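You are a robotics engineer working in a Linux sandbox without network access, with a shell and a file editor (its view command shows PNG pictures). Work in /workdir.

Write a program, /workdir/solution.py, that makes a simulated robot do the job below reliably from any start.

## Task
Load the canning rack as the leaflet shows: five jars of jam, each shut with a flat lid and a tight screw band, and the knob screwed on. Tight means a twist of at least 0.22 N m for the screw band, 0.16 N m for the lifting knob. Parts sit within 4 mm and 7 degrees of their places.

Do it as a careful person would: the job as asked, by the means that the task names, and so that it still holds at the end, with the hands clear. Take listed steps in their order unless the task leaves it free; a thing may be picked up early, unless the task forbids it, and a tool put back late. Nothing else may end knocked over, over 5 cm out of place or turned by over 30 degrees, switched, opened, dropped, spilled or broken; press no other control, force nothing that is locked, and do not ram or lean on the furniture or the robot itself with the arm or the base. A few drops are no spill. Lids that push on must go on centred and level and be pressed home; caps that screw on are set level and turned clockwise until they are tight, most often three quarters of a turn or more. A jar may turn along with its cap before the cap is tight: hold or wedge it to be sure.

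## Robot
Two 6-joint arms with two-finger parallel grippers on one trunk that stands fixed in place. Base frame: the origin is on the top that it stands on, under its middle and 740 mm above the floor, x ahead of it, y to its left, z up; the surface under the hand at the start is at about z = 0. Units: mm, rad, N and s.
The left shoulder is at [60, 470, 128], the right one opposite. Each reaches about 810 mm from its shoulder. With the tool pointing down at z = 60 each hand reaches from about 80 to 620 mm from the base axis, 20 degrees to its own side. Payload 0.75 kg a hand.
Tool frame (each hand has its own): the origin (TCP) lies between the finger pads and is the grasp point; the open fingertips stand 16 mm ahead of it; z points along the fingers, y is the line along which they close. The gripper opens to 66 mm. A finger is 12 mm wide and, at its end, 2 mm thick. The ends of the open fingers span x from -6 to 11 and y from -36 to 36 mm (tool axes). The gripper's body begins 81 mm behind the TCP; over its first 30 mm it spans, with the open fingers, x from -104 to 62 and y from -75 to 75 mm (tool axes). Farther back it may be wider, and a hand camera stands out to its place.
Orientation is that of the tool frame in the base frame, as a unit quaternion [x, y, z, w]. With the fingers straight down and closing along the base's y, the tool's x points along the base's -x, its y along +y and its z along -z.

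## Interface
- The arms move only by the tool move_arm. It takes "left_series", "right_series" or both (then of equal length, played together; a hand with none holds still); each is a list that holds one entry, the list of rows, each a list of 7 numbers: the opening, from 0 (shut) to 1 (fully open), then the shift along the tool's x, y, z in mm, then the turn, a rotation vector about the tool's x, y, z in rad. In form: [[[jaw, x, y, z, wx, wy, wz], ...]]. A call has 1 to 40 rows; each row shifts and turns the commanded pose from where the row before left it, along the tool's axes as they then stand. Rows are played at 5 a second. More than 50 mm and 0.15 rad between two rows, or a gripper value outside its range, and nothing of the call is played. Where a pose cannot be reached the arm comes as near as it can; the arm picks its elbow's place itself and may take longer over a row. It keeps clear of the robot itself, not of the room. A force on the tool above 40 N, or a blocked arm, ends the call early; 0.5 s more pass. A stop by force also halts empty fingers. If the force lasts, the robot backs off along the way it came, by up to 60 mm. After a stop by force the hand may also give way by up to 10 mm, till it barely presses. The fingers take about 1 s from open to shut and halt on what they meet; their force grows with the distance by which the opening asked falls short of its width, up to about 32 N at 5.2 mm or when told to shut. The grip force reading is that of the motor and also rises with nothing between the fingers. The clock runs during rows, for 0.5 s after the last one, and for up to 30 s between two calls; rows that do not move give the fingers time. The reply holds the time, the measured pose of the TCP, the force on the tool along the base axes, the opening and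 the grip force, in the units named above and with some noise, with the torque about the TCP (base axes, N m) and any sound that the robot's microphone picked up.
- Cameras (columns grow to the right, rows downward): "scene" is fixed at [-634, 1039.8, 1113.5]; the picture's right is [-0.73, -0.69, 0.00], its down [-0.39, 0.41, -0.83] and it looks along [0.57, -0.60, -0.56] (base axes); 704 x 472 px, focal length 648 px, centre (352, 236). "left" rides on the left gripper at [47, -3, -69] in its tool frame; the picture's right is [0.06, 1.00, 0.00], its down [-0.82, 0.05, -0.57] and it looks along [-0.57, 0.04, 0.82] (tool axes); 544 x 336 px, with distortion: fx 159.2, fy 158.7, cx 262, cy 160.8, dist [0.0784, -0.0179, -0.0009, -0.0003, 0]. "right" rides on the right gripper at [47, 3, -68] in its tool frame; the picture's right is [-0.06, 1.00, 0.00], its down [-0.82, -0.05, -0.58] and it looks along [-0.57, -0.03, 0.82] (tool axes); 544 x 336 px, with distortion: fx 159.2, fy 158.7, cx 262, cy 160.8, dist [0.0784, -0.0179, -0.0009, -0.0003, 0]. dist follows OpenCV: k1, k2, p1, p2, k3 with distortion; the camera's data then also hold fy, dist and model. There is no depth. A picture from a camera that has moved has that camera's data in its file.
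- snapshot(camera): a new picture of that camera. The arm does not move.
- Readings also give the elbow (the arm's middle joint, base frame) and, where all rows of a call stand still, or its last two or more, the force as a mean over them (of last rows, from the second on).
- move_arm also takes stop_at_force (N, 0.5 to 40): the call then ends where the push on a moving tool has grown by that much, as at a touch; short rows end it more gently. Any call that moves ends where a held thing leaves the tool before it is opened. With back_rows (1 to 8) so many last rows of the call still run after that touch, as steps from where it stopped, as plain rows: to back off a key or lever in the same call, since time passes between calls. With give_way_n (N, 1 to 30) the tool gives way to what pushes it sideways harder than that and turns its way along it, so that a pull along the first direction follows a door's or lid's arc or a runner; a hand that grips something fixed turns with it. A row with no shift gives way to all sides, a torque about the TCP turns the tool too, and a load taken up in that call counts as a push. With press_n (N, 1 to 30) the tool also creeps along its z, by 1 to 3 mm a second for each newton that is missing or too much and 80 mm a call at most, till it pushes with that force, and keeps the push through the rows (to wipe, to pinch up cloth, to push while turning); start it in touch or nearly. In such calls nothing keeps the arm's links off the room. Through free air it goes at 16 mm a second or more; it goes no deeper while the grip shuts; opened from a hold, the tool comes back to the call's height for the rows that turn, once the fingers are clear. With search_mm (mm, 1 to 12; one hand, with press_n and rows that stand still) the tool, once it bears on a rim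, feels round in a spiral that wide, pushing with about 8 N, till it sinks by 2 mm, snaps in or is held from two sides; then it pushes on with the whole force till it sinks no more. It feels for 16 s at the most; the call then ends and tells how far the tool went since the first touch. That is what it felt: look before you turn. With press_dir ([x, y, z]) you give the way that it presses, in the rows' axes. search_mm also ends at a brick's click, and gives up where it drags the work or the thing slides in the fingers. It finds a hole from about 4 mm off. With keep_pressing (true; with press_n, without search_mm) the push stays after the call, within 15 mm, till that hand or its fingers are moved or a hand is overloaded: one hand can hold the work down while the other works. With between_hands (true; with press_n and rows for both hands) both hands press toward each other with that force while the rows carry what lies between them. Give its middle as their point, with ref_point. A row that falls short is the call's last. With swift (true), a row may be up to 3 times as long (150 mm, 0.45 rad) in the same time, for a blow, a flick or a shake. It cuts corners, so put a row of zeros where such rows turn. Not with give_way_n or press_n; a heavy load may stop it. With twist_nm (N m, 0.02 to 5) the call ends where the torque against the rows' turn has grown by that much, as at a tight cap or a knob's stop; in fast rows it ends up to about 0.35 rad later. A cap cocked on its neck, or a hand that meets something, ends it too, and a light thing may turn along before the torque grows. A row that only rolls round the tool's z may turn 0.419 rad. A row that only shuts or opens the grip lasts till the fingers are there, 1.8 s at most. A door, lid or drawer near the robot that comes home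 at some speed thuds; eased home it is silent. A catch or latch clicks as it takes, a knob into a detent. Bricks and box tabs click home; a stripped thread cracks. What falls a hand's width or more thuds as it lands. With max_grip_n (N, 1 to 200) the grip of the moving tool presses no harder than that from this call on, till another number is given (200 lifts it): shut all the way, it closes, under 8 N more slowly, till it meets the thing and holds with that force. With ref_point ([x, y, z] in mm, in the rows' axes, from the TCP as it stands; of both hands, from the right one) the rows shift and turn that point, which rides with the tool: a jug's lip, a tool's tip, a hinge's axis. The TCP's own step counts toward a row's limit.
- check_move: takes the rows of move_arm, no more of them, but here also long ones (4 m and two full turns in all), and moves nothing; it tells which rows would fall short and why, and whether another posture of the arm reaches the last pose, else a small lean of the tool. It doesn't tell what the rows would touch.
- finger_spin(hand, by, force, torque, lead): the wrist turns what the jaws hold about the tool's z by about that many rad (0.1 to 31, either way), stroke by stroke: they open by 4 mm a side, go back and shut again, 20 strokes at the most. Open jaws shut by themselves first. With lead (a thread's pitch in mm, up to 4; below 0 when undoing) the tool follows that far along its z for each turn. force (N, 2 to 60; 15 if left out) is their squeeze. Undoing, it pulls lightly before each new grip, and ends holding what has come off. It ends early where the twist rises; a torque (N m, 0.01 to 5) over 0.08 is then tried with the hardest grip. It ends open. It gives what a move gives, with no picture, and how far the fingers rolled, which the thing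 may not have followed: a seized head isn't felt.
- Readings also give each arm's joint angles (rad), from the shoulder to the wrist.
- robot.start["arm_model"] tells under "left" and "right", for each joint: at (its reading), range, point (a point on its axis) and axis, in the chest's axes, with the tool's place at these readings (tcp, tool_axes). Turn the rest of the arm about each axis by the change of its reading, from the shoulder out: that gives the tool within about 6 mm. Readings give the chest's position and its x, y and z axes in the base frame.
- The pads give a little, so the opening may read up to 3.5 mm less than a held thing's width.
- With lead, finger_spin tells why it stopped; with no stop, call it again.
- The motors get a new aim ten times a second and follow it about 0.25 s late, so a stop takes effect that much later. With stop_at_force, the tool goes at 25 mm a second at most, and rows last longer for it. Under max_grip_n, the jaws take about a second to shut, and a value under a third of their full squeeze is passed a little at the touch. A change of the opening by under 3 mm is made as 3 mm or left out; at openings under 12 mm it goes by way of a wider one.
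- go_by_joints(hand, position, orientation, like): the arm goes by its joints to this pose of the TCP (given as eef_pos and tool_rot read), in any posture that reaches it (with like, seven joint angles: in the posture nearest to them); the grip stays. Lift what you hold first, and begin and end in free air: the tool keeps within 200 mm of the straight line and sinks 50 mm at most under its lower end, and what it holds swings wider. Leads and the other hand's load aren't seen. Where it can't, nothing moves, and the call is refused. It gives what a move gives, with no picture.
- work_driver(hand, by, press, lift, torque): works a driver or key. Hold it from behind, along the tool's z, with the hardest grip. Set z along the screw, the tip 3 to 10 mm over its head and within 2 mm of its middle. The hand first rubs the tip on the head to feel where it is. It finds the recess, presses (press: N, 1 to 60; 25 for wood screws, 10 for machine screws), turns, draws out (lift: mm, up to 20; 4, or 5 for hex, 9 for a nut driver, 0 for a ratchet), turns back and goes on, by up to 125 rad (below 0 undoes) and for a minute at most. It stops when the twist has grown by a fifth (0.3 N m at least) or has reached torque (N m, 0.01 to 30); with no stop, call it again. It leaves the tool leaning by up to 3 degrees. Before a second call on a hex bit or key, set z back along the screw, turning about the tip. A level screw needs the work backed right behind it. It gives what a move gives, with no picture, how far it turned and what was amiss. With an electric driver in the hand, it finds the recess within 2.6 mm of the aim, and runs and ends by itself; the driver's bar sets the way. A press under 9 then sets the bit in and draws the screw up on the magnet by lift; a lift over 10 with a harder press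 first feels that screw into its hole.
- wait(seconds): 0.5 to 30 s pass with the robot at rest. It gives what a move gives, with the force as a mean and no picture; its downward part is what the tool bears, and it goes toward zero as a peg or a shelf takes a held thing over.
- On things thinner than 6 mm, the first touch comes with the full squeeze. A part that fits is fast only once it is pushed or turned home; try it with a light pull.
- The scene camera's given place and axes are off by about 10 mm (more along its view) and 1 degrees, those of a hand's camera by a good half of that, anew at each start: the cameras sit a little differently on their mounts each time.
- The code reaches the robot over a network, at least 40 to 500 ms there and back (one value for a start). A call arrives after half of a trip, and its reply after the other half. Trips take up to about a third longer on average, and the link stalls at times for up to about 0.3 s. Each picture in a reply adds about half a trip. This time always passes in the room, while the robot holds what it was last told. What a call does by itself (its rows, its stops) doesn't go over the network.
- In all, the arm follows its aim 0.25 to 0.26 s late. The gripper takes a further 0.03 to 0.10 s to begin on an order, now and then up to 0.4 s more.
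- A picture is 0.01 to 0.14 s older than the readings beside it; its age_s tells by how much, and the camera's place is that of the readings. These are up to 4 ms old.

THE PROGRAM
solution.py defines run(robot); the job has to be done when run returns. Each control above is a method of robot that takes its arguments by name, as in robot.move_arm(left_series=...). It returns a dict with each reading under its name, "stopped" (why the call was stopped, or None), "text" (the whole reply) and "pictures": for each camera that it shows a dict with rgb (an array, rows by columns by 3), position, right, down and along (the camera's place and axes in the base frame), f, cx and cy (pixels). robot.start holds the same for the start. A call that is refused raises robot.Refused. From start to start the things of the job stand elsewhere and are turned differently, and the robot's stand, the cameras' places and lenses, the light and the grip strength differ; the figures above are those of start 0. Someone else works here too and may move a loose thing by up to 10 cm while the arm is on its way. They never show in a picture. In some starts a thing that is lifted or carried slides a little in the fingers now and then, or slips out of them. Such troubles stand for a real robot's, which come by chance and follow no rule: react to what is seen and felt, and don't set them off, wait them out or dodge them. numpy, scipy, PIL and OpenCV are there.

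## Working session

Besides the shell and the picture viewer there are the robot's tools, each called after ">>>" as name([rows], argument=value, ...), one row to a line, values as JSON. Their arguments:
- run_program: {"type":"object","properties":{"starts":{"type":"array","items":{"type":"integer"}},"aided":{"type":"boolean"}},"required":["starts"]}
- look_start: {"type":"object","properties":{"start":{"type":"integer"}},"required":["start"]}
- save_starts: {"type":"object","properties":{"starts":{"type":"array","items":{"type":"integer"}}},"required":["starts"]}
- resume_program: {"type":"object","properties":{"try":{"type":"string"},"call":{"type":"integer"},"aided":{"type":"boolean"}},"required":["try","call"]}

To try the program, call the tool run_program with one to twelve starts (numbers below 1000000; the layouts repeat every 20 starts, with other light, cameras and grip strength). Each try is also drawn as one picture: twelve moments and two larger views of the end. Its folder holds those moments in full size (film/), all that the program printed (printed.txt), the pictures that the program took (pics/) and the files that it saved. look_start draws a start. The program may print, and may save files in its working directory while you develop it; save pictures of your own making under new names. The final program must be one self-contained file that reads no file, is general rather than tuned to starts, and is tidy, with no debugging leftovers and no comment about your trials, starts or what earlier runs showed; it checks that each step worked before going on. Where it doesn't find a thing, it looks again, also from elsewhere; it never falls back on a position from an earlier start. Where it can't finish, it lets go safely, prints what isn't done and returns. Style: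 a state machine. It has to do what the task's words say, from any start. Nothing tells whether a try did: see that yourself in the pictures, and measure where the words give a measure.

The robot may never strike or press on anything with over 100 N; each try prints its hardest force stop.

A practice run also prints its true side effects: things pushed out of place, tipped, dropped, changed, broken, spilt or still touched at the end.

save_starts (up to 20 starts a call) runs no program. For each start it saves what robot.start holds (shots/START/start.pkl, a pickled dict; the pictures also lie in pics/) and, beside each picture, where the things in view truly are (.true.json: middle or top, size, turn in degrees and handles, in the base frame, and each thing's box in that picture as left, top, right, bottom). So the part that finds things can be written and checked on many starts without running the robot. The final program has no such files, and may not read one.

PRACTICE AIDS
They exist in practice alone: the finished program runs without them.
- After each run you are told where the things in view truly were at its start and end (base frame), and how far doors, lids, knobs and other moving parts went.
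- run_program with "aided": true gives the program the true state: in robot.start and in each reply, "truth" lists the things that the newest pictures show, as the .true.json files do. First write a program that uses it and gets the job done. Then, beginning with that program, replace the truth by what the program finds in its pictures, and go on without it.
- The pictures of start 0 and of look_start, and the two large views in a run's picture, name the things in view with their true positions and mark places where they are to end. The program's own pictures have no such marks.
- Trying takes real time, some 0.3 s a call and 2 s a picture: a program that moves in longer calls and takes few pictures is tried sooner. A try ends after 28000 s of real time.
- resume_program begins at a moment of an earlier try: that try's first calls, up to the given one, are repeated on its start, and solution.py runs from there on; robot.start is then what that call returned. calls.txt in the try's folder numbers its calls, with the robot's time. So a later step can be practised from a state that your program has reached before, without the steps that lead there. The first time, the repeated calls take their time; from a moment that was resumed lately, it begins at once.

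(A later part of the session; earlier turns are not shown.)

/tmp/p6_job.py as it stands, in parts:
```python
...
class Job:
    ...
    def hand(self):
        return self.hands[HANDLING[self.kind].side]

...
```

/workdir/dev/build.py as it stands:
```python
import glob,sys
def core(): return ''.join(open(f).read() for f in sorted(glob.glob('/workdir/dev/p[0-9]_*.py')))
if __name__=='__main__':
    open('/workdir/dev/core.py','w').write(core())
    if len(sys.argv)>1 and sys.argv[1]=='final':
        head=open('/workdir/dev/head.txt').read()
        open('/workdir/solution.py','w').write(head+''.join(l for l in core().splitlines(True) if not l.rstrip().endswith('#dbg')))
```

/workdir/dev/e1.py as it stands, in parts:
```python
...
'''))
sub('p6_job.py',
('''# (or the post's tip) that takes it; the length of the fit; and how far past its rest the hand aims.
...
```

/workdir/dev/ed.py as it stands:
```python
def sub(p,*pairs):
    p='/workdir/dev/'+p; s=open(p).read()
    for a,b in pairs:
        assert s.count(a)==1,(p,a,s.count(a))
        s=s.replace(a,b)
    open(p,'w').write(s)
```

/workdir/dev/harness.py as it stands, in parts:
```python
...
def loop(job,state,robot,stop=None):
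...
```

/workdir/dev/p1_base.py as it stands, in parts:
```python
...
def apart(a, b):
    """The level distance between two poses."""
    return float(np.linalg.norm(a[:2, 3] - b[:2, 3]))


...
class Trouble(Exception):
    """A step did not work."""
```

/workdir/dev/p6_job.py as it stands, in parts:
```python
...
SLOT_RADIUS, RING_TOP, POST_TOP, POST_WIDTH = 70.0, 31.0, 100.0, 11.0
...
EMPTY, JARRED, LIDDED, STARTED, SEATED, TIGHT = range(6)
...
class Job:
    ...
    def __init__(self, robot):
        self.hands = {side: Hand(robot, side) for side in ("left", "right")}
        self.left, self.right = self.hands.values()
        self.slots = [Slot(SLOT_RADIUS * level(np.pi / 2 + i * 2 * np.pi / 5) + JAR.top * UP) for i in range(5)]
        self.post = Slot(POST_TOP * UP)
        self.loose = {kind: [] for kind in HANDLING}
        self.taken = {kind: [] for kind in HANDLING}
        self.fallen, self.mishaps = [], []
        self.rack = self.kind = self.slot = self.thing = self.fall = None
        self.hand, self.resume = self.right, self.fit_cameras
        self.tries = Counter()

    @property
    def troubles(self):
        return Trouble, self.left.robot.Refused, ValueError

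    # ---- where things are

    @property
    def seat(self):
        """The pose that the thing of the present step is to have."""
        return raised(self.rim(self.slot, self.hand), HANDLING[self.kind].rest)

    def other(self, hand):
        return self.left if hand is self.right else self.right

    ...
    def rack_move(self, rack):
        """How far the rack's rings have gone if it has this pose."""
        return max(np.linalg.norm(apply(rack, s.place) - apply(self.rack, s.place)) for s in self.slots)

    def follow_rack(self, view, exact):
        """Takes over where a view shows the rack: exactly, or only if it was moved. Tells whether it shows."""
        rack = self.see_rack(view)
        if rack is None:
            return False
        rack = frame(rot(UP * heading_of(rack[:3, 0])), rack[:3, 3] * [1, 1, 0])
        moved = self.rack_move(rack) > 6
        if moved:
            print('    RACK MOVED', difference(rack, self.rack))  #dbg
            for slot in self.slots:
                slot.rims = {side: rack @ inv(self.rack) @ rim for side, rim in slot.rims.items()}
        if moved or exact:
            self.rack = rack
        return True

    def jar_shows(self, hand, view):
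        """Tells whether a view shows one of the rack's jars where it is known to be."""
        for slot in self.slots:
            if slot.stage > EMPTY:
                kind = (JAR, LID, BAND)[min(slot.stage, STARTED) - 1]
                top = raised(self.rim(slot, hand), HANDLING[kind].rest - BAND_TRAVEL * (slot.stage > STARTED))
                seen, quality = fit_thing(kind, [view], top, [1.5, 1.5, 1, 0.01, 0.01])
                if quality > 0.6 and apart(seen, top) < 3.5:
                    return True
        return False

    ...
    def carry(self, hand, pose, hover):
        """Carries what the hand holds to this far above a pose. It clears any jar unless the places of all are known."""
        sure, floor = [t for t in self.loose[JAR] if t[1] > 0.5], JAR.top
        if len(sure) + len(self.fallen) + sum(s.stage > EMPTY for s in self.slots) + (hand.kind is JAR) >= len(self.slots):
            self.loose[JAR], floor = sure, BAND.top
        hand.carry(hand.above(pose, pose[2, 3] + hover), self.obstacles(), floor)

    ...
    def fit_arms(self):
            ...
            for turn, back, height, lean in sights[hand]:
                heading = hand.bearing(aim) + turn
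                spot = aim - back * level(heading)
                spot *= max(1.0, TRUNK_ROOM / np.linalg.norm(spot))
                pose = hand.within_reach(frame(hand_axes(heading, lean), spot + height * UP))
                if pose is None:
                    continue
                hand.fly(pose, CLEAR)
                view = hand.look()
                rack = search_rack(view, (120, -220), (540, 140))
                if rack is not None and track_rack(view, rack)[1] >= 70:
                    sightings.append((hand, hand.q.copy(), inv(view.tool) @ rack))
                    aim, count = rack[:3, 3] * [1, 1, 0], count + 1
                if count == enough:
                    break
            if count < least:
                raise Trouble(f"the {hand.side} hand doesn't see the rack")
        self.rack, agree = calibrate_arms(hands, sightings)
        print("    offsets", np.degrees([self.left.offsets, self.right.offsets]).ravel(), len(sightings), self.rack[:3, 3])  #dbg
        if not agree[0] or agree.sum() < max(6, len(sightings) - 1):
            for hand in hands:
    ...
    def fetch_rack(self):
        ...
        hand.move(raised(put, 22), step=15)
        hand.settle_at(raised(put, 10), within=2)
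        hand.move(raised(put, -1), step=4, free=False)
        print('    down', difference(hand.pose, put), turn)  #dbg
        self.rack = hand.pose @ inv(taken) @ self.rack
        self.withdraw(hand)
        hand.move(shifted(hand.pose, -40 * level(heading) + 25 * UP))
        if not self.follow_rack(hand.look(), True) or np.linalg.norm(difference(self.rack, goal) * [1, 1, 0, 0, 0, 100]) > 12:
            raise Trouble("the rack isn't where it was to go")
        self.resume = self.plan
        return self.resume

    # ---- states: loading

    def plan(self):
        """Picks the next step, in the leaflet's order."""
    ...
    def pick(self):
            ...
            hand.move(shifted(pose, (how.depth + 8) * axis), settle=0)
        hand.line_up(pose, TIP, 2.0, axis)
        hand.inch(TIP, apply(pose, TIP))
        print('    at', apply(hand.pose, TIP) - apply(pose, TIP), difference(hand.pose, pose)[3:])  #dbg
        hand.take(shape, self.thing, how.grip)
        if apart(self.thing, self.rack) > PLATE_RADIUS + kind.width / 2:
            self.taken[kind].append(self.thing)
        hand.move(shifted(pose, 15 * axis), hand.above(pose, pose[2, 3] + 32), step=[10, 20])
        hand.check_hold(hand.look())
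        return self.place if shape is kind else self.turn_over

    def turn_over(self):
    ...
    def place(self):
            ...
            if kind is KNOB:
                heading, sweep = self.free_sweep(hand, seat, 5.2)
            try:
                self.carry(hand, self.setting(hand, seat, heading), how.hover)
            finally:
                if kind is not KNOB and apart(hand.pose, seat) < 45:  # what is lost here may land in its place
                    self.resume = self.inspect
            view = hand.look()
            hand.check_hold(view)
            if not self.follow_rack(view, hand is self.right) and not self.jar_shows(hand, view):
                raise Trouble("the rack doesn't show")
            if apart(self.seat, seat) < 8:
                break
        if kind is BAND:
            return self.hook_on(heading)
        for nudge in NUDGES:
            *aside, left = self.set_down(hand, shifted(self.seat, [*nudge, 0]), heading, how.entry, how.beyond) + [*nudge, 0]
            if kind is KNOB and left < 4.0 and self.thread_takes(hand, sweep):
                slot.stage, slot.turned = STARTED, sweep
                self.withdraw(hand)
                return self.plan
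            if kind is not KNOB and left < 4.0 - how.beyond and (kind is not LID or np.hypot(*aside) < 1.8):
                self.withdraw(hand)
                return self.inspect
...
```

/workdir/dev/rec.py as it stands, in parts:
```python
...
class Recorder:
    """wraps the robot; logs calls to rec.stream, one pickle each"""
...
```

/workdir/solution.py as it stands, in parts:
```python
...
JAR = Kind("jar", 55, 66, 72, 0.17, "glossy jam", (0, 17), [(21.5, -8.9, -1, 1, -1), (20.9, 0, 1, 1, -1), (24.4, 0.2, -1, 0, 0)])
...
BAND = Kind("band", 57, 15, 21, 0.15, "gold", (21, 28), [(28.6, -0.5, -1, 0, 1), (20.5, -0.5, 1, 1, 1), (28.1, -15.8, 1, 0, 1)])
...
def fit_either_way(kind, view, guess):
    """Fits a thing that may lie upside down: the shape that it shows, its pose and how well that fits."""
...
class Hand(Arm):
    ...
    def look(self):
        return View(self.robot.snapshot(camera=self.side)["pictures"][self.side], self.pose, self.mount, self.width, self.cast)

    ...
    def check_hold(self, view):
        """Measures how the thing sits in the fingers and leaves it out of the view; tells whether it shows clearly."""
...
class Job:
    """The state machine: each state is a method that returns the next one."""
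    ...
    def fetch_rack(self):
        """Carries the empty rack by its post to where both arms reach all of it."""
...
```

```bash
cd /workdir && cat dev/p4_things.py
```

```text
# ---------------------------------------------------------------- jars, lids, bands and the knob

RADIAL = np.array([level(a) for a in np.linspace(0, 2 * np.pi, 72, endpoint=False)])
OPPONENT = np.array([[0.17, 1.0, 0.35], [0.17, -1.0, 0.35], [0.17, 0.0, -0.7]])
MAT_TOP = 8.0
FAR_SIDE = 540.0  # beyond it stand the leaflet, with its pictures of the things, and maybe a wall


class Kind:
    """A round thing. Its pose has the origin in the middle of its top and z up its axis.

    Each ring of its outline is (radius, height, side, inner, tint). Side 1 is the arc toward the
    camera and -1 the far one; an inner ring is seen against what lies inside it; tint is 1 where the
    kind's colour is on the thing's own side of the ring and -1 where it is on the other.
    """

    def __init__(self, name, width, height, top, slant, colour, face, rings):
        self.name, self.width, self.height, self.top, self.slant = name, width, height, top, slant
        self.colour, self.face, self.rings = colour, face, np.array(rings, float)

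    def outline(self, view, pose):
        """Points of the outline that the view shows, their pixels, the way into the thing and their tints."""
        eye = apply(inv(pose), view.eye)
        radius, height, side, inner, _ = self.rings.T[:, :, None]
        points = radius[..., None] * RADIAL + height[..., None] * UP
        sight = unit(eye - points)
        shown = (sight * RADIAL).sum(2) * side > 0.03
        for k in np.flatnonzero(inner):
            passing = points + sight * ((height[k] - height) / sight[..., 2])[..., None]
            blocked = (inner > 0) & (np.hypot(passing[..., 0], passing[..., 1]) > radius[k] - 0.3)
            blocked[k] = False
            shown &= ~blocked
        ring, place = np.nonzero(shown)
        points, inward = points[shown], RADIAL[place] * (2 * inner[ring] - 1)
        uv = view.project(points, pose)
        normals = unit(view.project(points + np.cross(UP, inward), pose) - uv)[:, ::-1] * [1, -1]
        normals *= np.sign(((view.project(points + inward, pose) - uv) * normals).sum(1))[:, None]
        clear = view.shows(uv - 3 * normals) & view.shows(uv)
        return points[clear], uv[clear], normals[clear], self.rings[ring[clear], 4]


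JAR = Kind("jar", 55, 66, 72, 0.17, "glossy jam", (0, 17), [(21.5, -8.9, -1, 1, -1), (20.9, 0, 1, 1, -1), (24.4, 0.2, -1, 0, 0)])
LID = Kind("lid", 50, 5, 19, 0.05, "steel", (0, 23), [(25.05, 0, -1, 0, 1), (25.1, -0.5, 1, 0, 1)])
BAND = Kind("band", 57, 15, 21, 0.15, "gold", (21, 28), [(28.6, -0.5, -1, 0, 1), (20.5, -0.5, 1, 1, 1), (28.1, -15.8, 1, 0, 1)])
KNOB = Kind("knob", 32, 26, 26, 0.05, "black", (0, 14), [(15.7, -2.2, -1, 0, 1), (15.7, -13.6, 1, 0, 1)])
SEAL = Kind("upturned lid", 50, 4, 10, 0.15, "jam", (20, 27), [(25.05, -1.5, -1, 0, 1), (25.1, -3, 1, 0, 1), (21.2, -1.5, 1, 1, 1)])
CUP = Kind("upturned band", 57, 15, 21, 0.15, "gold", (21, 28),
           [(28.2, -0.3, -1, 0, 1), (26.2, 0, 1, 1, 1), (20.5, -14.5, -1, 1, 1), (20.5, -14.5, 1, 1, 1), (28.6, -15, 1, 0, 1)])
UPTURNED = {LID: SEAL, BAND: CUP}
LYING = {KNOB: 1.71, JAR: np.pi / 2}  # the tilt of one that rests on its side
MIDDLE = {KNOB: 7.0, JAR: 33.0}  # how far below its top a fallen one is gripped


def hull(*rings):
    """Points of a convex round part, from its (radius, height) rings."""
    return np.vstack([radius * RADIAL[::3] + height * UP for radius, height in rings])


KNOB_PARTS = [hull((13.5, 0), (15.5, -2), (15.5, -12), (8, -17)), hull((8, -17), (8, -26))]  # head and stem
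JAR_PARTS = [hull((24.5, -63)), hull((24.5, -62), (24.5, -16)), hull((24.5, -15), (24.5, 0)), hull((20, -4))]  # foot, jam, neck, mouth


def colour_edges(view, uv, normals, reach):
    """Where the colour first leaves the background's, along each normal; and whether it does so clearly."""
    for span, softness in ((reach, 12.0), (1.0, 1e3)):
        places, steps = across(uv, normals, span)
        colours = sample(view.rgb, places) @ OPPONENT
        gap = np.linalg.norm(colours - colours[:, :3].mean(1, keepdims=True), axis=2)
        offsets, rise = steepest(gap * softness / (gap + softness), steps, span)
        uv = uv + offsets[:, None] * normals
    return uv, rise > 3.0


def search_outline(kind, views, guess, spread):
    """The nudge of the guess, out of many random ones, that lays the outline on the strongest edges."""
    draws, middle, scatter = np.random.default_rng(0), np.zeros(6), np.diag(spread ** 2)
    for gap in (4.0, 3.0, 2.5, 2.0, 1.5):
        tries = draws.multivariate_normal(middle, scatter, 250)
        turns = Rotation.from_rotvec(tries[:, 3:]).as_matrix() @ guess[:3, :3]
        scores = -0.004 * ((tries / spread) ** 2).sum(1)
        for view in views:
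            points, _, normals, tints = kind.outline(view, nudged(guess, middle))
            uv = view.project(points @ turns.transpose(0, 2, 1) + (guess[:3, 3] + tries[:, :3])[:, None])
            within, without = uv + gap * normals, uv - gap * normals
            contrast = np.linalg.norm((sample(view.rgb, within) - sample(view.rgb, without)) @ OPPONENT, axis=2)
            colour = view.colours[kind.colour]
            marks = contrast / (contrast + 20) + 0.5 * tints * (sample(colour, within) - sample(colour, without))
            scores += marks.sum(1) / max(len(points), 20) / len(views)
        best = tries[np.argsort(-scores)[:20]]
        middle, scatter = best.mean(0), 1.5 * np.cov(best.T) + np.diag((0.04 * spread) ** 2)
    return middle


def fit_thing(kind, views, guess, spread, search=True):
    """The pose near the guess that fits the outline in these views, and the share of the outline that bears it out."""
    spread = np.r_[spread, 1e-6]
    x = search_outline(kind, views, guess, spread) if search else np.zeros(6)

    def misfit(x):
        pose = nudged(guess, x)
        return np.concatenate([((view.project(points, pose) - uv) * normals).sum(1) for view, points, uv, normals in edges])

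    for reach in (3, 2, 1.5):
        edges, count = [], 0
        for view in views:
            points, uv, normals, _ = kind.outline(view, nudged(guess, x))
            uv, clear = colour_edges(view, uv, normals, reach)
            edges.append((view, points[clear], uv[clear], normals[clear]))
            count += len(points)
        if count < 25:
            return guess, 0.0
        x = fit(misfit, x, spread, 0.25 * reach, 3)
    return nudged(guess, x), float((np.abs(misfit(x)) < 0.7).sum() / max(count, 45))


def fit_standing(kind, view, guess, spread, slant):
    """Fits a thing that may stand tilted. One view can feign a tilt, so an upright fit goes first if it is as good."""
    straight = fit_thing(kind, [view], upright(guess), [spread, spread, spread, 0.02, 0.02])
    tilted = fit_thing(kind, [view], guess, [spread, spread, spread, slant, slant])
    return tilted if tilted[1] > straight[1] + 0.04 and angle(tilted[0][:3, 2], UP) < 0.55 else straight


def dark_edges(view, middle):
    """Seen from above round a place: cells whose sum over a shape is the length of its outline that is dark within."""
    shade, seen, _ = view.plan(np.log(view.grey + 5), middle - 36, middle + 35.5, middle[2], 1.0)
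    slopes = np.array(np.gradient(blur(shade, 1.2))) * seen
    slopes /= np.linalg.norm(slopes, axis=0) + 0.03
    return np.gradient(slopes[0], axis=0) + np.gradient(slopes[1], axis=1)


def tilted_axes(tilt, way):
    """The axes of a thing whose top is tilted toward a heading."""
    return rot(tilt * np.cross(UP, level(way)))


def paint(parts, pose, eye, middle, size):
    """Seen from above round a place: for each cell, the number (from 1) of the part that the eye sees there, or 0."""
    shape = np.zeros((size, size), np.uint8)
    sights = [apply(pose, part) - eye for part in parts]
    for k in np.argsort([-np.linalg.norm(rays.mean(0)) for rays in sights]):
        cells = (eye + sights[k] * (middle[2] - eye[2]) / sights[k][:, 2:] - middle + size / 2)[:, 1::-1]
        cv2.fillConvexPoly(shape, cv2.convexHull((16 * cells).astype(np.int32)), int(k) + 1, shift=4)
    return shape


def best_rest(match, middle, depth, starts, spread, rounds):
    """The pose that matches best, and how well, by a random search from each (tilt, way); its middle lies at this depth."""
    def pose_of(x):
        return reaching(tilted_axes(*x[3:]), -depth * UP, middle + x[:3])

    draws, fits = np.random.default_rng(0), []
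    for tilt, way in starts:
        x = np.array([0, 0, 0, tilt, way])
        for width in np.geomspace(1, 0.1, rounds):
            x = max([x, *(x + width * np.array(spread) * draws.normal(size=(30, 5)))], key=lambda v: match(pose_of(v)))
        fits.append((pose_of(x), match(pose_of(x)) - 0.01 * tilt))
    return max(fits, key=lambda f: f[1])


def fit_knob(views, middle):
    """The pose of the knob near a place, whichever way up it rests, and the share of its outline that shows there."""
    patches, several = [(view.eye, dark_edges(view, middle)) for view in views], len(views) > 1

    def match(pose):
        shapes = [(paint(KNOB_PARTS, pose, eye, middle, len(edges)) > 0, edges) for eye, edges in patches]
        return np.mean([edges[shape].sum() / (3.8 * np.sqrt(shape.sum() + 50)) for shape, edges in shapes])

    starts = [(0, 0), (np.pi, 0), *product((1.1, LYING[KNOB]), np.arange(0, 6, np.pi / 4))]
    return best_rest(match, middle, 10, starts, [5, 5, 4 * several, 0, 0.4], 24 if several else 4)


def jar_marks(view, middle):
    """Seen from above round a place: how each cell speaks for the background and for each part of a jar."""
    jam, seen, _ = view.plan(view.colours["glossy jam"], middle - 60, middle + 59.5, middle[2], 1.0)
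    blue = view.plan(np.log(view.rgb[..., 2] + 5), middle - 60, middle + 59.5, middle[2], 1.0)[0]
    pale = np.clip((blue - np.median(blue[jam < 0.5])) / 0.3, 0, 1)
    return seen * np.array([0 * jam, jam / 2, 2 * jam - 1, pale * (1 - jam) - jam, 2 * jam - 1])


def fit_fallen_jar(views, middle):
    """The pose of a jar that lies or leans near a place, and how much of it the colours bear out."""
    patches, several = [(view.eye, jar_marks(view, middle)) for view in views], len(views) > 1

    def match(pose):
        shapes = [(paint(JAR_PARTS, pose, eye, middle, marks.shape[1]), marks) for eye, marks in patches]
        return np.mean([np.take_along_axis(marks, shape[None], 0).sum() for shape, marks in shapes]) / 2800

    starts = product((0.7, LYING[JAR]), np.arange(0, 6, np.pi / 3))
    return best_rest(match, middle, JAR.height / 2, starts, [7, 7, 5 * several, 0.15 * several, 0.4], 20 if several else 6)


def resting(kind, place, tilt, way):
    """The pose of a jar or the knob at rest on a place, with its top tilted toward a heading."""
    axes = tilted_axes(tilt, way)
    points = np.vstack(KNOB_PARTS) if kind is KNOB else hull((kind.width / 2, 0), (kind.width / 2, -kind.height))
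    return frame(axes, place + MIDDLE[kind] * axes[:, 2] * [1, 1, 0] - (points @ axes[2]).min() * UP)


def disc(inside, outside, cell):
    steps = np.arange(-np.ceil(outside / cell), np.ceil(outside / cell) + 1) * cell
    radii = np.hypot(*np.meshgrid(steps, steps))
    kernel = ((radii >= inside) & (radii <= outside)).astype(np.float32)
    return kernel / kernel.sum()


def likely_places(kind, view, low, high, height):
    """Places at this height where a patch of the kind's colour and size shows, the best first."""
    colour, seen, points = view.plan(view.colours[kind.colour], np.subtract(low, 40), np.add(high, 40), height, 2.0)
    seen = (seen & (np.linalg.norm((points - view.eye)[..., :2], axis=2) < 1.7 * (view.eye[2] - height))).astype(np.float32)

    def share(inside, outside):
        kernel = disc(inside, outside, 2.0)
        shown = cv2.filter2D(seen, -1, kernel, borderType=cv2.BORDER_CONSTANT)
        return cv2.filter2D(colour * seen, -1, kernel, borderType=cv2.BORDER_CONSTANT) / (shown + 0.02), shown

    inside, outside = kind.face
    score, shown = share(inside, outside)
    score = score - 0.8 * share(outside + 5, outside + 10)[0] - (0.3 * share(0, inside - 7)[0] if inside else 0)
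    score = blur(np.where(shown > 0.7, score, 0), 1.0)
    peaks = (score == ndimage.maximum_filter(score, 11)) & (score > 0.3)
    places = points[peaks][np.argsort(-score[peaks])]
    return [p for p in places if (p[:2] > low).all() and (p[:2] < high).all()][:12]


def share_of(view, colour, pose, radii):
    """How much of these circles round the pose's origin has the colour, of what the view shows of them."""
    uv = view.project(RADIAL * np.reshape(radii, (-1, 1, 1)), pose).reshape(-1, 2)
    shown = view.shows(uv)
    return float(sample(view.colours[colour], uv)[shown].sum() / max(shown.sum(), 1))


def face_share(kind, view, pose):
    inside, outside = kind.face
    return share_of(view, kind.colour, pose, np.linspace(inside + 1.5, outside - 3, 3))


def is_there(kind, view, pose, quality):
    """Tells whether a fit bears a thing out. Glare may take the colour of its face."""
    return pose[2, 3] > kind.height - 7 and (quality > 0.85 or (quality > 0.6 and face_share(kind, view, pose) > 0.3))


def shows_underside(shape, view, pose):
    """Tells whether a view shows a lid's seal round its steel boss, or a band's shaded groove in place of its even flange."""
    if shape is SEAL:
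        return face_share(SEAL, view, pose) > 0.4 and share_of(view, "steel", pose, [5, 10, 15]) > 0.5
    shades = np.log(sample(view.grey, view.project(RADIAL * np.arange(23, 28).reshape(-1, 1, 1), pose)) + 5)
    return face_share(CUP, view, pose) > 0.6 and np.ptp(shades, axis=0).mean() > 0.36


def fit_either_way(kind, view, guess):
    """Fits a thing that may lie upside down: the shape that it shows, its pose and how well that fits."""
    pose, quality = fit_standing(kind, view, guess, 2.5, 0.07)
    if kind is LID or (kind is BAND and shows_underside(CUP, view, pose)):
        other, rival = fit_standing(UPTURNED[kind], view, guess, 3, 0.12)
        if rival > 0.5 and shows_underside(UPTURNED[kind], view, other):
            return UPTURNED[kind], other, rival
    return kind, pose, quality


def find_things(kind, view, low, high, *guesses):
    """The things of a kind that the view shows at the guesses or in a stretch of the table: (pose, quality) each."""
    found, heights = [], [kind.top, kind.height] if kind is LID else [kind.top]  # a lid may have fallen off its stand
    places = [place for height in heights for place in likely_places(kind, view, low, high, height)]
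    for place in places + [guess[:3, 3] for guess in guesses]:
        if any(np.linalg.norm(pose[:3, 3] - place) < 0.6 * kind.width for pose, _ in found):
            continue
        if kind is KNOB:
            pose, quality = fit_knob([view], place - 6 * UP)
            pose = frame(origin=[*apply(pose, -7 * UP)[:2], kind.top])
        else:
            pose, quality = fit_standing(kind, view, frame(origin=place), 4, kind.slant)
        if quality < 0.6 or not kind.height - 8 < pose[2, 3] < kind.top + 14 or (kind is not KNOB and face_share(kind, view, pose) < 0.4):
            continue
        if kind is SEAL and not shows_underside(SEAL, view, pose):
            continue
        table = share_of(view, "table", frame(origin=pose[:3, 3]), kind.width / 2 + np.array([10, 18]))
        unmistakable = kind is SEAL or (kind is KNOB and quality > 0.68)
        if table > 0.8 or (pose[0, 3] < FAR_SIDE and (table > 0.35 or unmistakable)):
            found.append((pose, quality))
    return found


def find_fallen_jars(view, low, high):
    """The middles of the jars in a stretch of the table that the view shows and that aren't left out of it."""
    found = []
    for place in likely_places(JAR, view, low, high, MAT_TOP + JAR.width / 2)[:4]:
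        pose, quality = fit_fallen_jar([view], place)
        middle = apply(pose, -MIDDLE[JAR] * UP)
        print('    fallen?', middle, pose[:3, 2], '%.2f' % quality)  #dbg
        if quality > 0.6 and middle[0] < FAR_SIDE and all(np.linalg.norm(middle - other) > 45 for other in found):
            found.append(middle)
    return found
```

```bash
cd /workdir && python3 - <<'E'
import sys; sys.path.insert(0,'dev')
from ed import sub
sub('p6_job.py',
("        self.rack = self.kind = self.slot = self.thing = self.fall = None\n","        self.rack = self.berth = self.kind = self.slot = self.thing = self.fall = None\n"),
("    def follow_rack(self, view, exact):\n",'''    def rack_strayed(self):
        """Tells whether the rack, still empty, is off the place that it was brought to."""
        return all(slot.stage == EMPTY for slot in self.slots) and self.rack_move(self.berth) > 20

    def follow_rack(self, view, exact):
'''),
('''            raise Trouble("the rack isn't where it was to go")
        self.resume = self.plan
''','''            raise Trouble("the rack isn't where it was to go")
        self.berth, self.resume = self.rack, self.plan
'''),
('''        self.resume = self.plan
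        stage = min(slot.stage for slot in self.slots)
''','''        self.resume = self.plan
        if self.rack_strayed():
            self.resume = self.fetch_rack
            return self.resume
        stage = min(slot.stage for slot in self.slots)
'''),
('''                raise Trouble("the rack doesn't show")
            if apart(self.seat, seat) < 8:
''','''                raise Trouble("the rack doesn't show")
            if self.rack_strayed():
                self.resume = self.plan
                raise Trouble("the rack was moved")
            if apart(self.seat, seat) < 8:
'''))
E
python3 dev/build.py; cat dev/exp.py | head -40; cat dev/dry.py | head -90; sed -n 1,110p dev/p1_base.py | grep -n "def apart" -A4
```

```text
from harness import *
def tr(robot,near):
    s=''; y={}
    for t in sorted(robot.truth or [],key=lambda t:t['name']):
        m=np.array(t['centre'])
        if (np.linalg.norm(m[:2]-near[:2])<25 or 'rack' in t['name']) and 'lid' not in t['name']: s+=' %s %s y%d t%d'%(t['name'][-4:],m.astype(int),t['yaw'],t['tilt']); y[t['name'][-3:]]=t['yaw']
    return s+(' rel %d'%((y['jar']-y['and'])%360) if 'jar' in y and 'and' in y else '')
def end(robot):
    robot.save(); print('\n'*3+' '*2000)
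"""dev only: kinematics-only dry run of one loading step with a moved thing. dry.py first count [kinds]"""
import sys,pickle,json,io,contextlib,time; sys.path.insert(0,'/workdir/dev')
import core
from core import *
np.set_printoptions(precision=1,suppress=True,linewidth=200)
class Dry:
    class Refused(Exception): pass
    def __init__(s,start): s.start=start
class V:
    def __init__(s,hand): s.tool=hand.pose; s.eye=(hand.pose@hand.mount)[:3,3]
    def hide(s,*a): pass
W={}
def follow(self,track,free=True,settle=2):
    for q in track:
        self.q=q; W['check'](self)
    self.aim=self.q
def swing_to(self,q):
    if q is None: raise Trouble('no posture')
    self.q=self.aim=q
def grip(self,width,force=200): self.width=width
def let_go(self): self.kind=None; self.width=66.; self.jaw=1.
def take(self,kind,thing,force):
    self.width=kind.width; self.kind,self.held,self.sureness=kind,inv(self.pose)@thing,.6
    W['things']=[t for t in W['things'] if apart(t[1],thing)>10]
Arm.follow=follow; Arm.swing_to=swing_to; Arm.play=lambda s,r,**o:True; Hand.grip=grip; Hand.let_go=let_go; Hand.take=take
Hand.look=lambda s:V(s); Hand.check_hold=lambda s,v:True; Job.follow_rack=lambda s,v,e:True
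core.find_things=lambda kind,view,low,high,*g:[(p,.95) for k,p in W['things'] if k is kind and (p[:2,3]>low).all() and (p[:2,3]<high).all() and np.linalg.norm(p[:2,3]-view.eye[:2])<1.1*(view.eye[2]-p[2,3])]
core.find_fallen_jars=lambda *a:[]
def fit_standing(kind,view,guess,*a):
    if W['move']: W['move'](guess); W['move']=None
    near=[p for k,p in W['things'] if k is kind and apart(p,guess)<10]
    return (near[0],.9) if near else (guess,0.)
core.fit_standing=fit_standing; core.is_there=lambda k,v,p,q:q>.6; core.fit_thing=lambda k,v,g,s,**o:(g,.9); core.face_share=lambda *a:1.; core.shows_underside=lambda *a:False; core.share_of=lambda *a:0.
core.fit_knob=lambda views,m:(frame(origin=m+MIDDLE[KNOB]*UP),.9)
KN={'canning jar':JAR,'flat lid':LID,'screw band':BAND}
def layout(L):
    things=[]
    for cam in ('scene','left','right'):
        for t in json.load(open(f'/workdir/shots/{L}/pics/000_{cam}.true.json'))['things']:
            if t['name'] in KN:
                k=KN[t['name']]; p=frame(origin=[*t['centre'][:2],t['centre'][2]+k.height/2])
                if all(apart(p,o)>5 for _,o in things): things.append((k,p))
    return things
def trial(seed,kinds,verbose=False):
    r=np.random.default_rng(seed); L=seed%20; kind=kinds[r.integers(len(kinds))]
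    job=Job(Dry(pickle.load(open(f'/workdir/shots/{L}/start.pkl','rb')))); things=layout(L)
    jars=np.array([p[:2,3] for k,p in things if k is JAR]); far=jars[:,0].max()
    things.append((KNOB,frame(origin=[far+r.uniform(10,30),jars[:,1].min()-r.uniform(-5,15),26])))
    if min(apart(things[-1][1],p) for k,p in things[:-1])<48: things[-1][1][0,3]+=35
    job.rack=frame(rot(UP*(FRONT_RING-np.pi/2)),[*(WORK_SPOT+r.uniform(-8,8,2)),0])
    stage={JAR:0,LID:1,BAND:2,KNOB:5}[kind]; n=0 if kind is KNOB else int(r.integers(5))
    order=sorted(job.slots,key=lambda s:-np.linalg.norm(apply(job.rack,s.place)-job.hands[HANDLING[kind].side].shoulder))
    for i,s in enumerate(order):
        s.stage=stage+(i<n); s.rims={side:frame(origin=apply(job.rack,s.place)) for side in ('left','right')}
    gone=(JAR,LID,BAND)[:stage]; mine=sorted([t for t in things if t[0] is kind],key=lambda t:apart(t[1],job.rack))
    W['things']=[t for t in things if t[0] not in gone and not any(t is m for m in mine[:n])]
    for k,p in W['things']: job.loose[k].append((p,.9))
    info={'gap':99}
    def move(guess):
        i=min(range(len(W['things'])),key=lambda i:apart(W['things'][i][1],guess)); k,p=W['things'][i]
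        for _ in range(200):
            q=shifted(p,r.uniform(40,100)*level(r.uniform(0,7)))
            if all(apart(q,o)>(k.width+k2.width)/2+18 for j,(k2,o) in enumerate(W['things']) if j!=i) and apart(q,job.rack)>PLATE_RADIUS+k.width/2+15 and np.hypot(*q[:2,3])>120 and q[0,3]<far+60 and all(np.linalg.norm(q[:2,3]-h.shoulder[:2])>170 for h in job.hands.values()):
                W['things'][i]=(k,q); info['to']=q[:3,3]; return
    def check(hand):
        if hand.pose[2,3]>135: return
        pts=apply(hand.pose,gripper_points(hand.width))
        for k,p in W['things']:
            gap=np.maximum(np.linalg.norm(pts[:,:2]-p[:2,3],axis=1)-k.width/2,pts[:,2]-p[2,3]).min()
            if gap<info['gap']: info['gap'],info['at']=gap,(info['state'],k.name)
    W['move'],W['check']=move,check
    for h in job.hands.values(): h.q=h.posture(frame(hand_axes(0),PARK[h.side]))
    out=io.StringIO(); state=job.plan; start=sum(s.stage for s in job.slots)
    if kind is KNOB: Job.thread_takes=staticmethod(lambda h,s:True)
    with contextlib.redirect_stdout(out):
        while state and state!=job.give_up and sum(s.stage for s in job.slots+[job.post])==start:
            info['state']=state.__name__; print('[',state.__name__); state=job.step(state)
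    ok=sum(s.stage for s in job.slots+[job.post])>start
    tr=[l for l in out.getvalue().splitlines() if not l.startswith((' ','[')) and "isn't where" not in l]
    if verbose: print(out.getvalue())
    if not ok or tr or info['gap']<-1: print(seed,'L',L,kind.name,n,'OK' if ok else 'FAIL',info.get('to'),'gap %.0f'%info['gap'],info.get('at'),list(dict.fromkeys(tr))[:2],flush=True)
    return ok
if __name__=='__main__':
    a,n=int(sys.argv[1]),int(sys.argv[2]); kinds=[{'j':JAR,'l':LID,'b':BAND,'k':KNOB}[c] for c in (sys.argv[3] if len(sys.argv)>3 else 'jjlbk')]
    t=time.time(); oks=[trial(s,kinds,n==1) for s in range(a,a+n)]; print(sum(oks),'of',n,'%.0f s'%(time.time()-t))
76:def apart(a, b):
77-    """The level distance between two poses."""
78-    return float(np.linalg.norm(a[:2, 3] - b[:2, 3]))
79-
80-
```

```bash
cd /workdir && sed -i 's/^    stage={JAR:0,LID:1/    job.berth=job.rack\n&/' dev/dry.py && cat > dev/stray.py <<'E'
"""dev only: the robot itself sets the rack elsewhere and forgets that, to practise fetching it again"""
import sys,os; sys.path.insert(0,'/workdir/dev')
from exp import *
def run(robot):
    robot=Recorder(robot); job=Job(robot); n=int(os.getcwd().split('start')[-1])
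    off=np.array([(95,15,0),(55,-15,0),(-30,-15,0),(70,20,0)][n%4],float)
    loop(job,job.fit_cameras,robot,stop=lambda j,s:s.__name__=='plan')
    rack=job.rack; real=Job.rack_spot
    Job.rack_spot=lambda s,v:rack[:3,3]+off
    job.fetch_rack(); Job.rack_spot=real
    print('SET ELSEWHERE',job.rack[:3,3],'believed',rack[:3,3]); job.rack=job.berth=rack
    loop(job,job.plan,robot,stop=lambda j,s:sum(x.stage for x in j.slots)>=2); print(' '*2600+'.')
E
cp dev/stray.py solution.py
```

```text
(no output)
```

>>> run_program(starts=[296,297,298,299], aided=true)

```text
start 296: the simulator could not run this start; take another

start 297: the simulator could not run this start; take another

start 298: the simulator could not run this start; take another

start 299: the program ran to its end; ended at 288 s after 181 calls; force stops 0; side effects: none; picture: runs/059_start299/film.png
truly, at the start (base frame, mm): canning rack middle [313.0, -57.0, 50.0], turned -90.0 degrees; canning jar middle [234.0, -230.0, 41.0], turned 33.0 degrees; flat lid middle [247.0, 109.0, 19.0], turned 94.0 degrees; canning jar middle [312.0, -258.0, 41.0], turned 81.0 degrees; flat lid middle [331.0, 114.0, 19.0], turned 94.0 degrees; canning jar middle [397.0, -271.0, 41.0], turned 81.0 degrees; flat lid middle [415.0, 119.0, 19.0], turned 94.0 degrees; canning jar middle [196.0, -362.0, 41.0], turned 104.0 degrees; flat lid middle [242.0, 190.0, 19.0], turned 94.0 degrees; canning jar middle [346.0, -386.0, 41.0], turned -14.0 degrees; flat lid middle [325.0, 196.0, 19.0], turned 94.0 degrees; screw band middle [236.0, 272.0, 16.0], turned 94.0 degrees; screw band middle [320.0, 278.0, 16.0], turned 94.0 degrees; screw band middle [450.0, 234.0, 15.0], turned 57.0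 degrees; screw band middle [230.0, 380.0, 16.0], turned -177.0 degrees; screw band middle [315.0, 359.0, 16.0], turned 94.0 degrees
truly, at the end (base frame, mm): canning rack middle [204.0, -35.0, 50.0], turned -114.0 degrees; canning jar middle [249.0, 17.0, 39.0], turned 57.0 degrees; flat lid middle [236.0, 130.0, 16.0], turned 97.0 degrees; canning jar middle [169.0, 25.0, 39.0], turned -172.0 degrees; flat lid middle [339.0, 136.0, 16.0], turned 96.0 degrees; canning jar middle [397.0, -271.0, 41.0], turned 81.0 degrees; flat lid middle [414.0, 121.0, 19.0], turned 93.0 degrees; canning jar middle [196.0, -362.0, 41.0], turned 104.0 degrees; flat lid middle [241.0, 193.0, 19.0], turned 93.0 degrees; canning jar middle [346.0, -386.0, 41.0], turned -14.0 degrees; flat lid middle [325.0, 198.0, 19.0], turned 93.0 degrees; screw band middle [237.0, 275.0, 16.0], turned 93.0 degrees; screw band middle [320.0, 280.0, 16.0], turned 93.0 degrees; screw band middle [450.0, 236.0, 15.0], turned 56.0 degrees; screw band middle [230.0, 383.0, 16.0], turned -177.0 degrees; screw band middle [316.0, 362.0, 16.0], turned 93.0 degrees
                                                                                                                                                                                                                                                                                                                                                                                                                                                                                                                                                                                                                                                                                                                                                                                                                                                                                                                                                                                                                                                                                                                                                                                                                                                                                                  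                                                                                                                                                                                                                                                                                                                                                                                                                                                                                                                                                                                                                                                                                                                                                                                                                                                                                                                                                                                                                                                                                                                                                                                                                                                                                                .
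```

```bash
cd /workdir; free -m; df -h /workdir | tail -1; ls runs | tail -5; cut -c1-170 runs/059_start299/printed.txt | head -90
```

```text
               total        used        free      shared  buff/cache   available
Mem:            3984         359        3343          13         545        3625
Swap:              0           0           0
/dev/vda        252G  8.5G   73G  11% /
058_start307
059_start296
059_start297
059_start298
059_start299
[0] fit_cameras   t=0
[12] fit_arms   t=11
    misfit [0.52 0.41 0.82 0.62 0.52 0.27 0.62 0.35 0.41 0.17] [ 0.35 -1.78 -0.03] [-0.38  1.82 -0.85] [-0.17  0.4  -0.27  0.05]
    offsets [ 0.53  0.01 -0.22 -0.37 -2.39  5.78  1.63  0.21 -0.13 -6.6  -0.46 -2.99] 10 [318.17 -62.21   0.  ]
[35] fetch_rack   t=60
    rack 135 [-0.19 -0.71 -0.38 -0.    0.    0.  ]
    spot [208. -48.   0.] 114.6298390472568
    rack 138 [ 0.29  0.58 -0.37 -0.   -0.    0.  ]
    down [ 0.41 -0.16  0.22  0.   -0.01  0.  ] -0.39497887573211665
    rack 152 [-0.82 -0.07 -0.41 -0.    0.01 -0.01]
[55] plan   t=94
[55] end [0, 0, 0, 0, 0] 0
    rack 153 [-0.5  -0.69 -0.19 -0.    0.    0.  ]
    rack 143 [ 0.57  1.45 -0.07  0.   -0.   -0.  ]
    down [ 1.65  1.03  4.28  0.01 -0.01 -0.  ] 0.009726105409591845
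    rack 151 [ 0.38  1.41 -0.04  0.02  0.01  0.04]
    RACK MOVED [ 0.38  1.41 -4.25 -0.01  0.01  0.04]
SET ELSEWHERE [280.76 -24.68   0.  ] believed [208.14 -48.02  -0.  ]
[79] plan   t=131
[79] find jar 1 t=131
    guess [ 238.8  -234.72   71.71] [0.04 0.   1.  ] 0.0 0.3204923205748953
[81] pick jar 1 t=135
    near [ 237.7 -234.3   73.6] [ 0.01 -0.    1.  ] 0.95 1.00 0.0 
      inch [-0.33 -0.22 -1.25]
    at [ 0.15 -1.27 -0.96] [-0.01 -0.02  0.  ]
    held [  2.1  -0.4 -14.6] [-0.   -0.02 -1.  ] 0.91 was [  2.2   0.  -15. ] [-0.01 -0.01 -1.  ] 54.0
[90] place jar 1 t=145
    carry [ 91.  91.  91. 101. 101. 101. 101.] 0.0 [268. -63.]
    held [  2.2  -0.4 -14.5] [ 0.   -0.01 -1.  ] 0.90 was [  2.1  -0.4 -14.6] [-0.   -0.02 -1.  ] 54.0
    rack 62 [89.07 49.    3.88  0.03 -0.    0.1 ]
    RACK MOVED [89.07 49.    0.    0.    0.    0.1 ]
place: the rack was moved
    TROUBLE
[92] recover jar 1 t=150
    held [  2.2  -0.4 -14.5] [ 0.   -0.01 -1.  ] 0.93 was [  2.1  -0.4 -14.6] [-0.   -0.02 -1.  ] 54.0
    carry [170. 131. 101.  91.  91.  91.  91.] 0.0 [ 231. -169.]
      inch [0.26 1.24 1.26]
      inch [-1.03 -1.35 -1.89]
      inch [-0.83 -2.24 -1.98]
      down 3.0 [0.61 0.26 4.19] [0.0, -1.3, 2.2]
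      down -2.0 [-0.37  1.06 -0.3 ] [-2.5, -3.6, 6.7]
[104] plan jar 1 t=170
[104] fetch_rack jar 1 t=170
    rack 109 [-0.28 -0.72  3.89  0.03  0.   -0.  ]
    spot [208. -40.   0.] 114.43775600735974
    rack 144 [0.55 0.59 4.21 0.04 0.   0.  ]
    down [ 0.57  1.12  0.14 -0.   -0.   -0.  ] -0.09215328156233671
    rack 153 [ 0.45 -0.04  0.06 -0.   -0.   -0.01]
[126] plan jar 1 t=205
[126] seek jar 1 t=205
    rack 101 [-0.38  0.2   0.75  0.   -0.   -0.  ]
    rack 76 [ 0.11 -0.67 -0.22 -0.   -0.   -0.  ]
[130] find jar 1 t=215
    guess [ 236.94 -233.59   74.39] [0.02 0.03 1.  ] 0.0 0.32783986434435664
[132] pick jar 1 t=219
    near [ 236.9 -233.8   73.5] [ 0.01 -0.    1.  ] 0.97 1.00 0.0 
      inch [-1.24 -0.32 -1.05]
      inch [ 1.44 -0.24 -0.64]
      inch [-0.95 -0.39  0.2 ]
      inch [-0.29 -1.1  -0.82]
    at [ 0.34 -0.48 -0.49] [ 0.   -0.   -0.01]
    held [  2.5  -0.1 -14.2] [ 0.01 -0.   -1.  ] 0.91 was [  2.6   0.  -14.5] [-0.  0. -1.] 54.0
[144] place jar 1 t=233
    carry [ 92.  92.  92. 102. 101. 101. 101.] 0.0 [271. -51.]
    held [  2.4  -0.1 -14. ] [ 0.01 -0.   -1.  ] 0.93 was [  2.5  -0.1 -14.2] [ 0.01 -0.   -1.  ] 54.0
    rack 67 [-0.36 -0.41 -0.26  0.   -0.    0.  ]
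      inch [ 1.22 -0.32 -1.03]
      inch [-0.6   0.05  0.52]
      inch [ 0.21  0.94 -0.88]
      inch [ 0.6  -1.85 -0.29]
      down 16.0 [-1.56  1.6  16.63] [-1.1, -2.4, 1.7]
      down 7.0 [-0.5   0.86  7.3 ] [-2.0, -4.9, -0.3]
      down -2.0 [-0.57  0.64 -1.11] [-4.1, -8.5, 0.7]
[156] inspect jar 1 t=253
    placed [254.7  12.3  71.9] [-0.91 -0.38 -0.11 -0.01  0.02] 0.97 1.00 jam 0.706
[157] plan jar 1 t=253
[157] find jar 2 t=253
    guess [ 316.02 -263.28   73.32] [ 0.03 -0.    1.  ] 0.0 0.47883519529809115
[159] pick jar 2 t=256
    near [ 315.4 -263.1   73.4] [ 0.02 -0.    1.  ] 0.94 1.00 0.0 
      inch [ 0.24 -0.33 -0.51]
    at [-0.07  0.63 -0.75] [ 0. -0.  0.]
    held [  2.7  -0.  -14.7] [ 0.01 -0.   -1.  ] 0.93 was [  2.8   0.  -14.8] [-0.  0. -1.] 54.2
[168] place jar 2 t=266
    carry [ 91.  91.  91.  91. 101. 101. 101. 110. 101.] 0.0 [ 179. -106.]
    held [  2.9  -0.  -14.9] [ 0.01 -0.   -1.  ] 1.00 was [  2.7  -0.  -14.7] [ 0.01 -0.   -1.  ] 54.2
    rack 55 [-0.9   1.1  -0.75  0.    0.    0.  ]
      inch [-0.21 -0.94 -0.46]
      inch [ 0.04 -1.22 -0.29]
      inch [ 0.63  0.81 -0.97]
```

View /workdir/runs/059_start299/film.png

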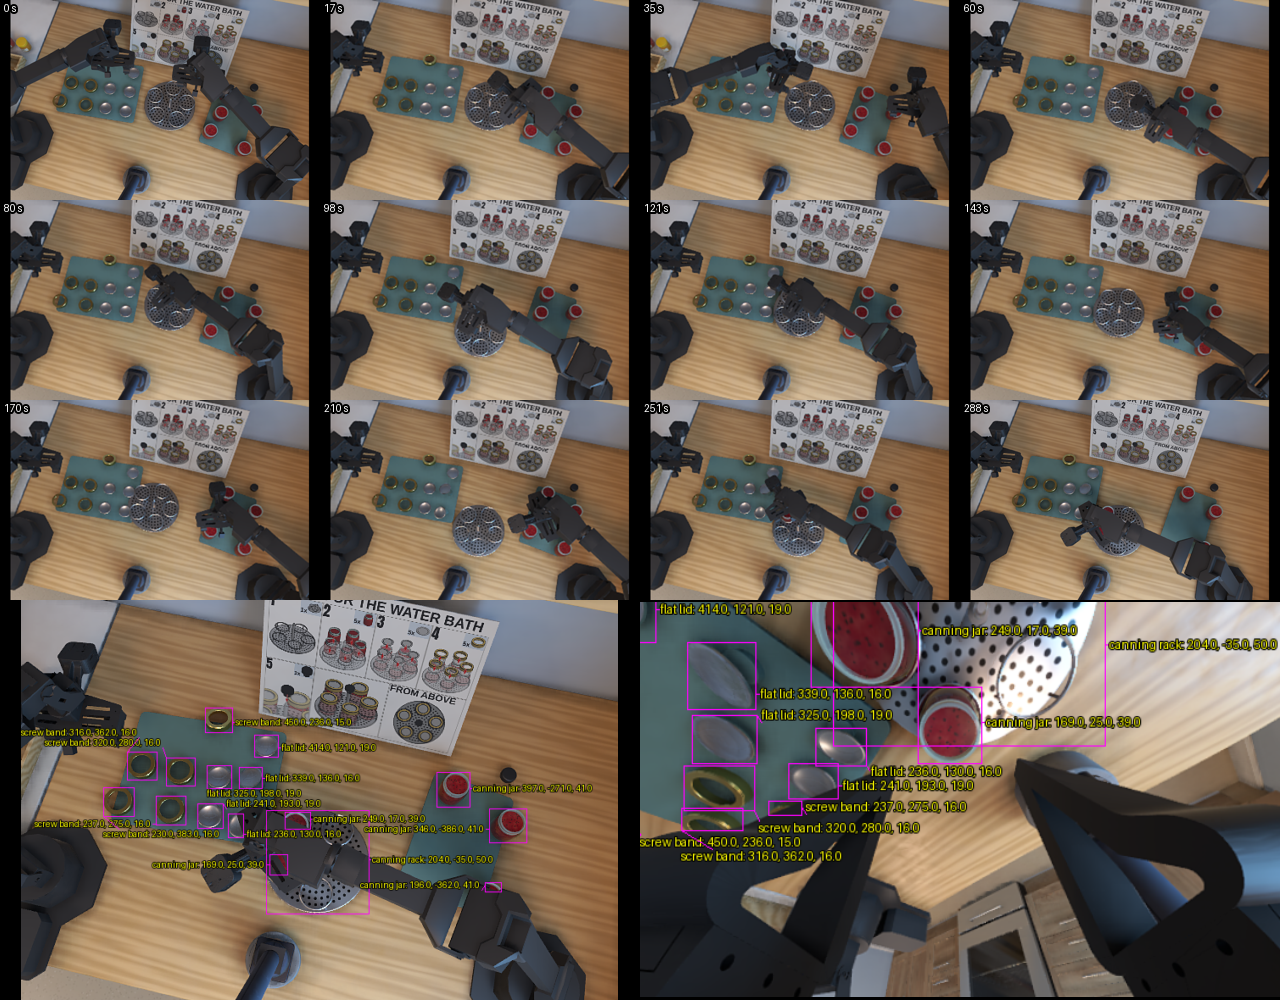

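```bash
cd /workdir && cp dev/old16/p6_job.py dev/p6_job.py && python3 - <<'E'
import sys; sys.path.insert(0,'dev')
from ed import sub
sub('p6_job.py',
("        self.rack = self.kind = self.slot = self.thing = self.fall = None\n","        self.rack = self.berth = self.kind = self.slot = self.thing = self.fall = None\n"),
('''    def other(self, hand):
''','''    @property
    def rack_is_empty(self):
        return all(slot.stage == EMPTY for slot in self.slots)

    def other(self, hand):
'''),
("    def jar_shows(self, hand, view):\n",'''    def watch_rack(self, view):
        """An empty rack that is seen off the place that it was brought to has to be fetched again."""
        if self.rack_is_empty:
            self.follow_rack(view, False)
            if self.rack_move(self.berth) > 20:
                self.resume = self.fetch_rack
                raise Trouble("the rack was moved")

    def jar_shows(self, hand, view):
'''),
('''            raise Trouble("the rack isn't where it was to go")
        self.resume = self.plan
''','''            raise Trouble("the rack isn't where it was to go")
        self.berth, self.resume = self.rack, self.plan
'''),
('''            self.loose[JAR], floor = sure, BAND.top
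''','''            self.loose[JAR], floor = sure, RING_TOP if self.rack_is_empty else BAND.top
'''),
('''            view = hand.look()
            shape, self.thing, quality = fit_either_way(kind, view, guess)
''','''            view = hand.look()
            self.watch_rack(view)
            shape, self.thing, quality = fit_either_way(kind, view, guess)
'''),
('''        hand.check_hold(hand.look())
        return self.place if shape is kind else self.turn_over
''','''        view = hand.look()
        hand.check_hold(view)
        self.watch_rack(view)
        return self.place if shape is kind else self.turn_over
'''),
('''            hand.check_hold(view)
            if not self.follow_rack(view, hand is self.right)''','''            hand.check_hold(view)
            self.watch_rack(view)
            if not self.follow_rack(view, hand is self.right)'''))
E
python3 dev/build.py; python3 dev/dry.py 0 20 j | tail -3; sed -i 's/\[(95,15,0),(55,-15,0),(-30,-15,0),(70,20,0)\]/[(95,10,0),(55,-15,0),(-28,-12,0),(70,0,0)]/' dev/stray.py; cp dev/stray.py solution.py; grep -n "def likely_racks" -A26 dev/p3_view.py
```

```text
20 of 20 33 s
289:def likely_racks(view, near, reach=115.0, cell=1.5):
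290-    """Level poses of the rack round a place for which most dark spots fall on holes, even where jars hide many."""
291-    uv = dark_spots(view, near - reach - PLATE_RADIUS, near + reach + PLATE_RADIUS)
292-    spots = view.on_plane(uv, PLATE_TOP)[:, :2] - (near - reach)
293-    size, peaks = int(2 * reach / cell), []
294-    for turn in np.radians(np.arange(360)):
295-        cells = np.floor((spots[:, None] - (HOLES @ rot(UP * turn).T)[:, :2]) / cell).astype(int).reshape(-1, 2)
296-        cells = cells[((cells >= 0) & (cells < size)).all(1)]
297-        votes = blur(np.bincount(cells @ [size, 1], minlength=size * size).reshape(size, size).astype(np.float32), 0.8)
298-        peaks.append((votes.max(), turn, np.unravel_index(votes.argmax(), votes.shape)))
299-    return [frame(rot(UP * turn), [*(near - reach + cell * np.add(place, 0.5)), 0]) for _, turn, place in sorted(peaks)[-8:]]
```

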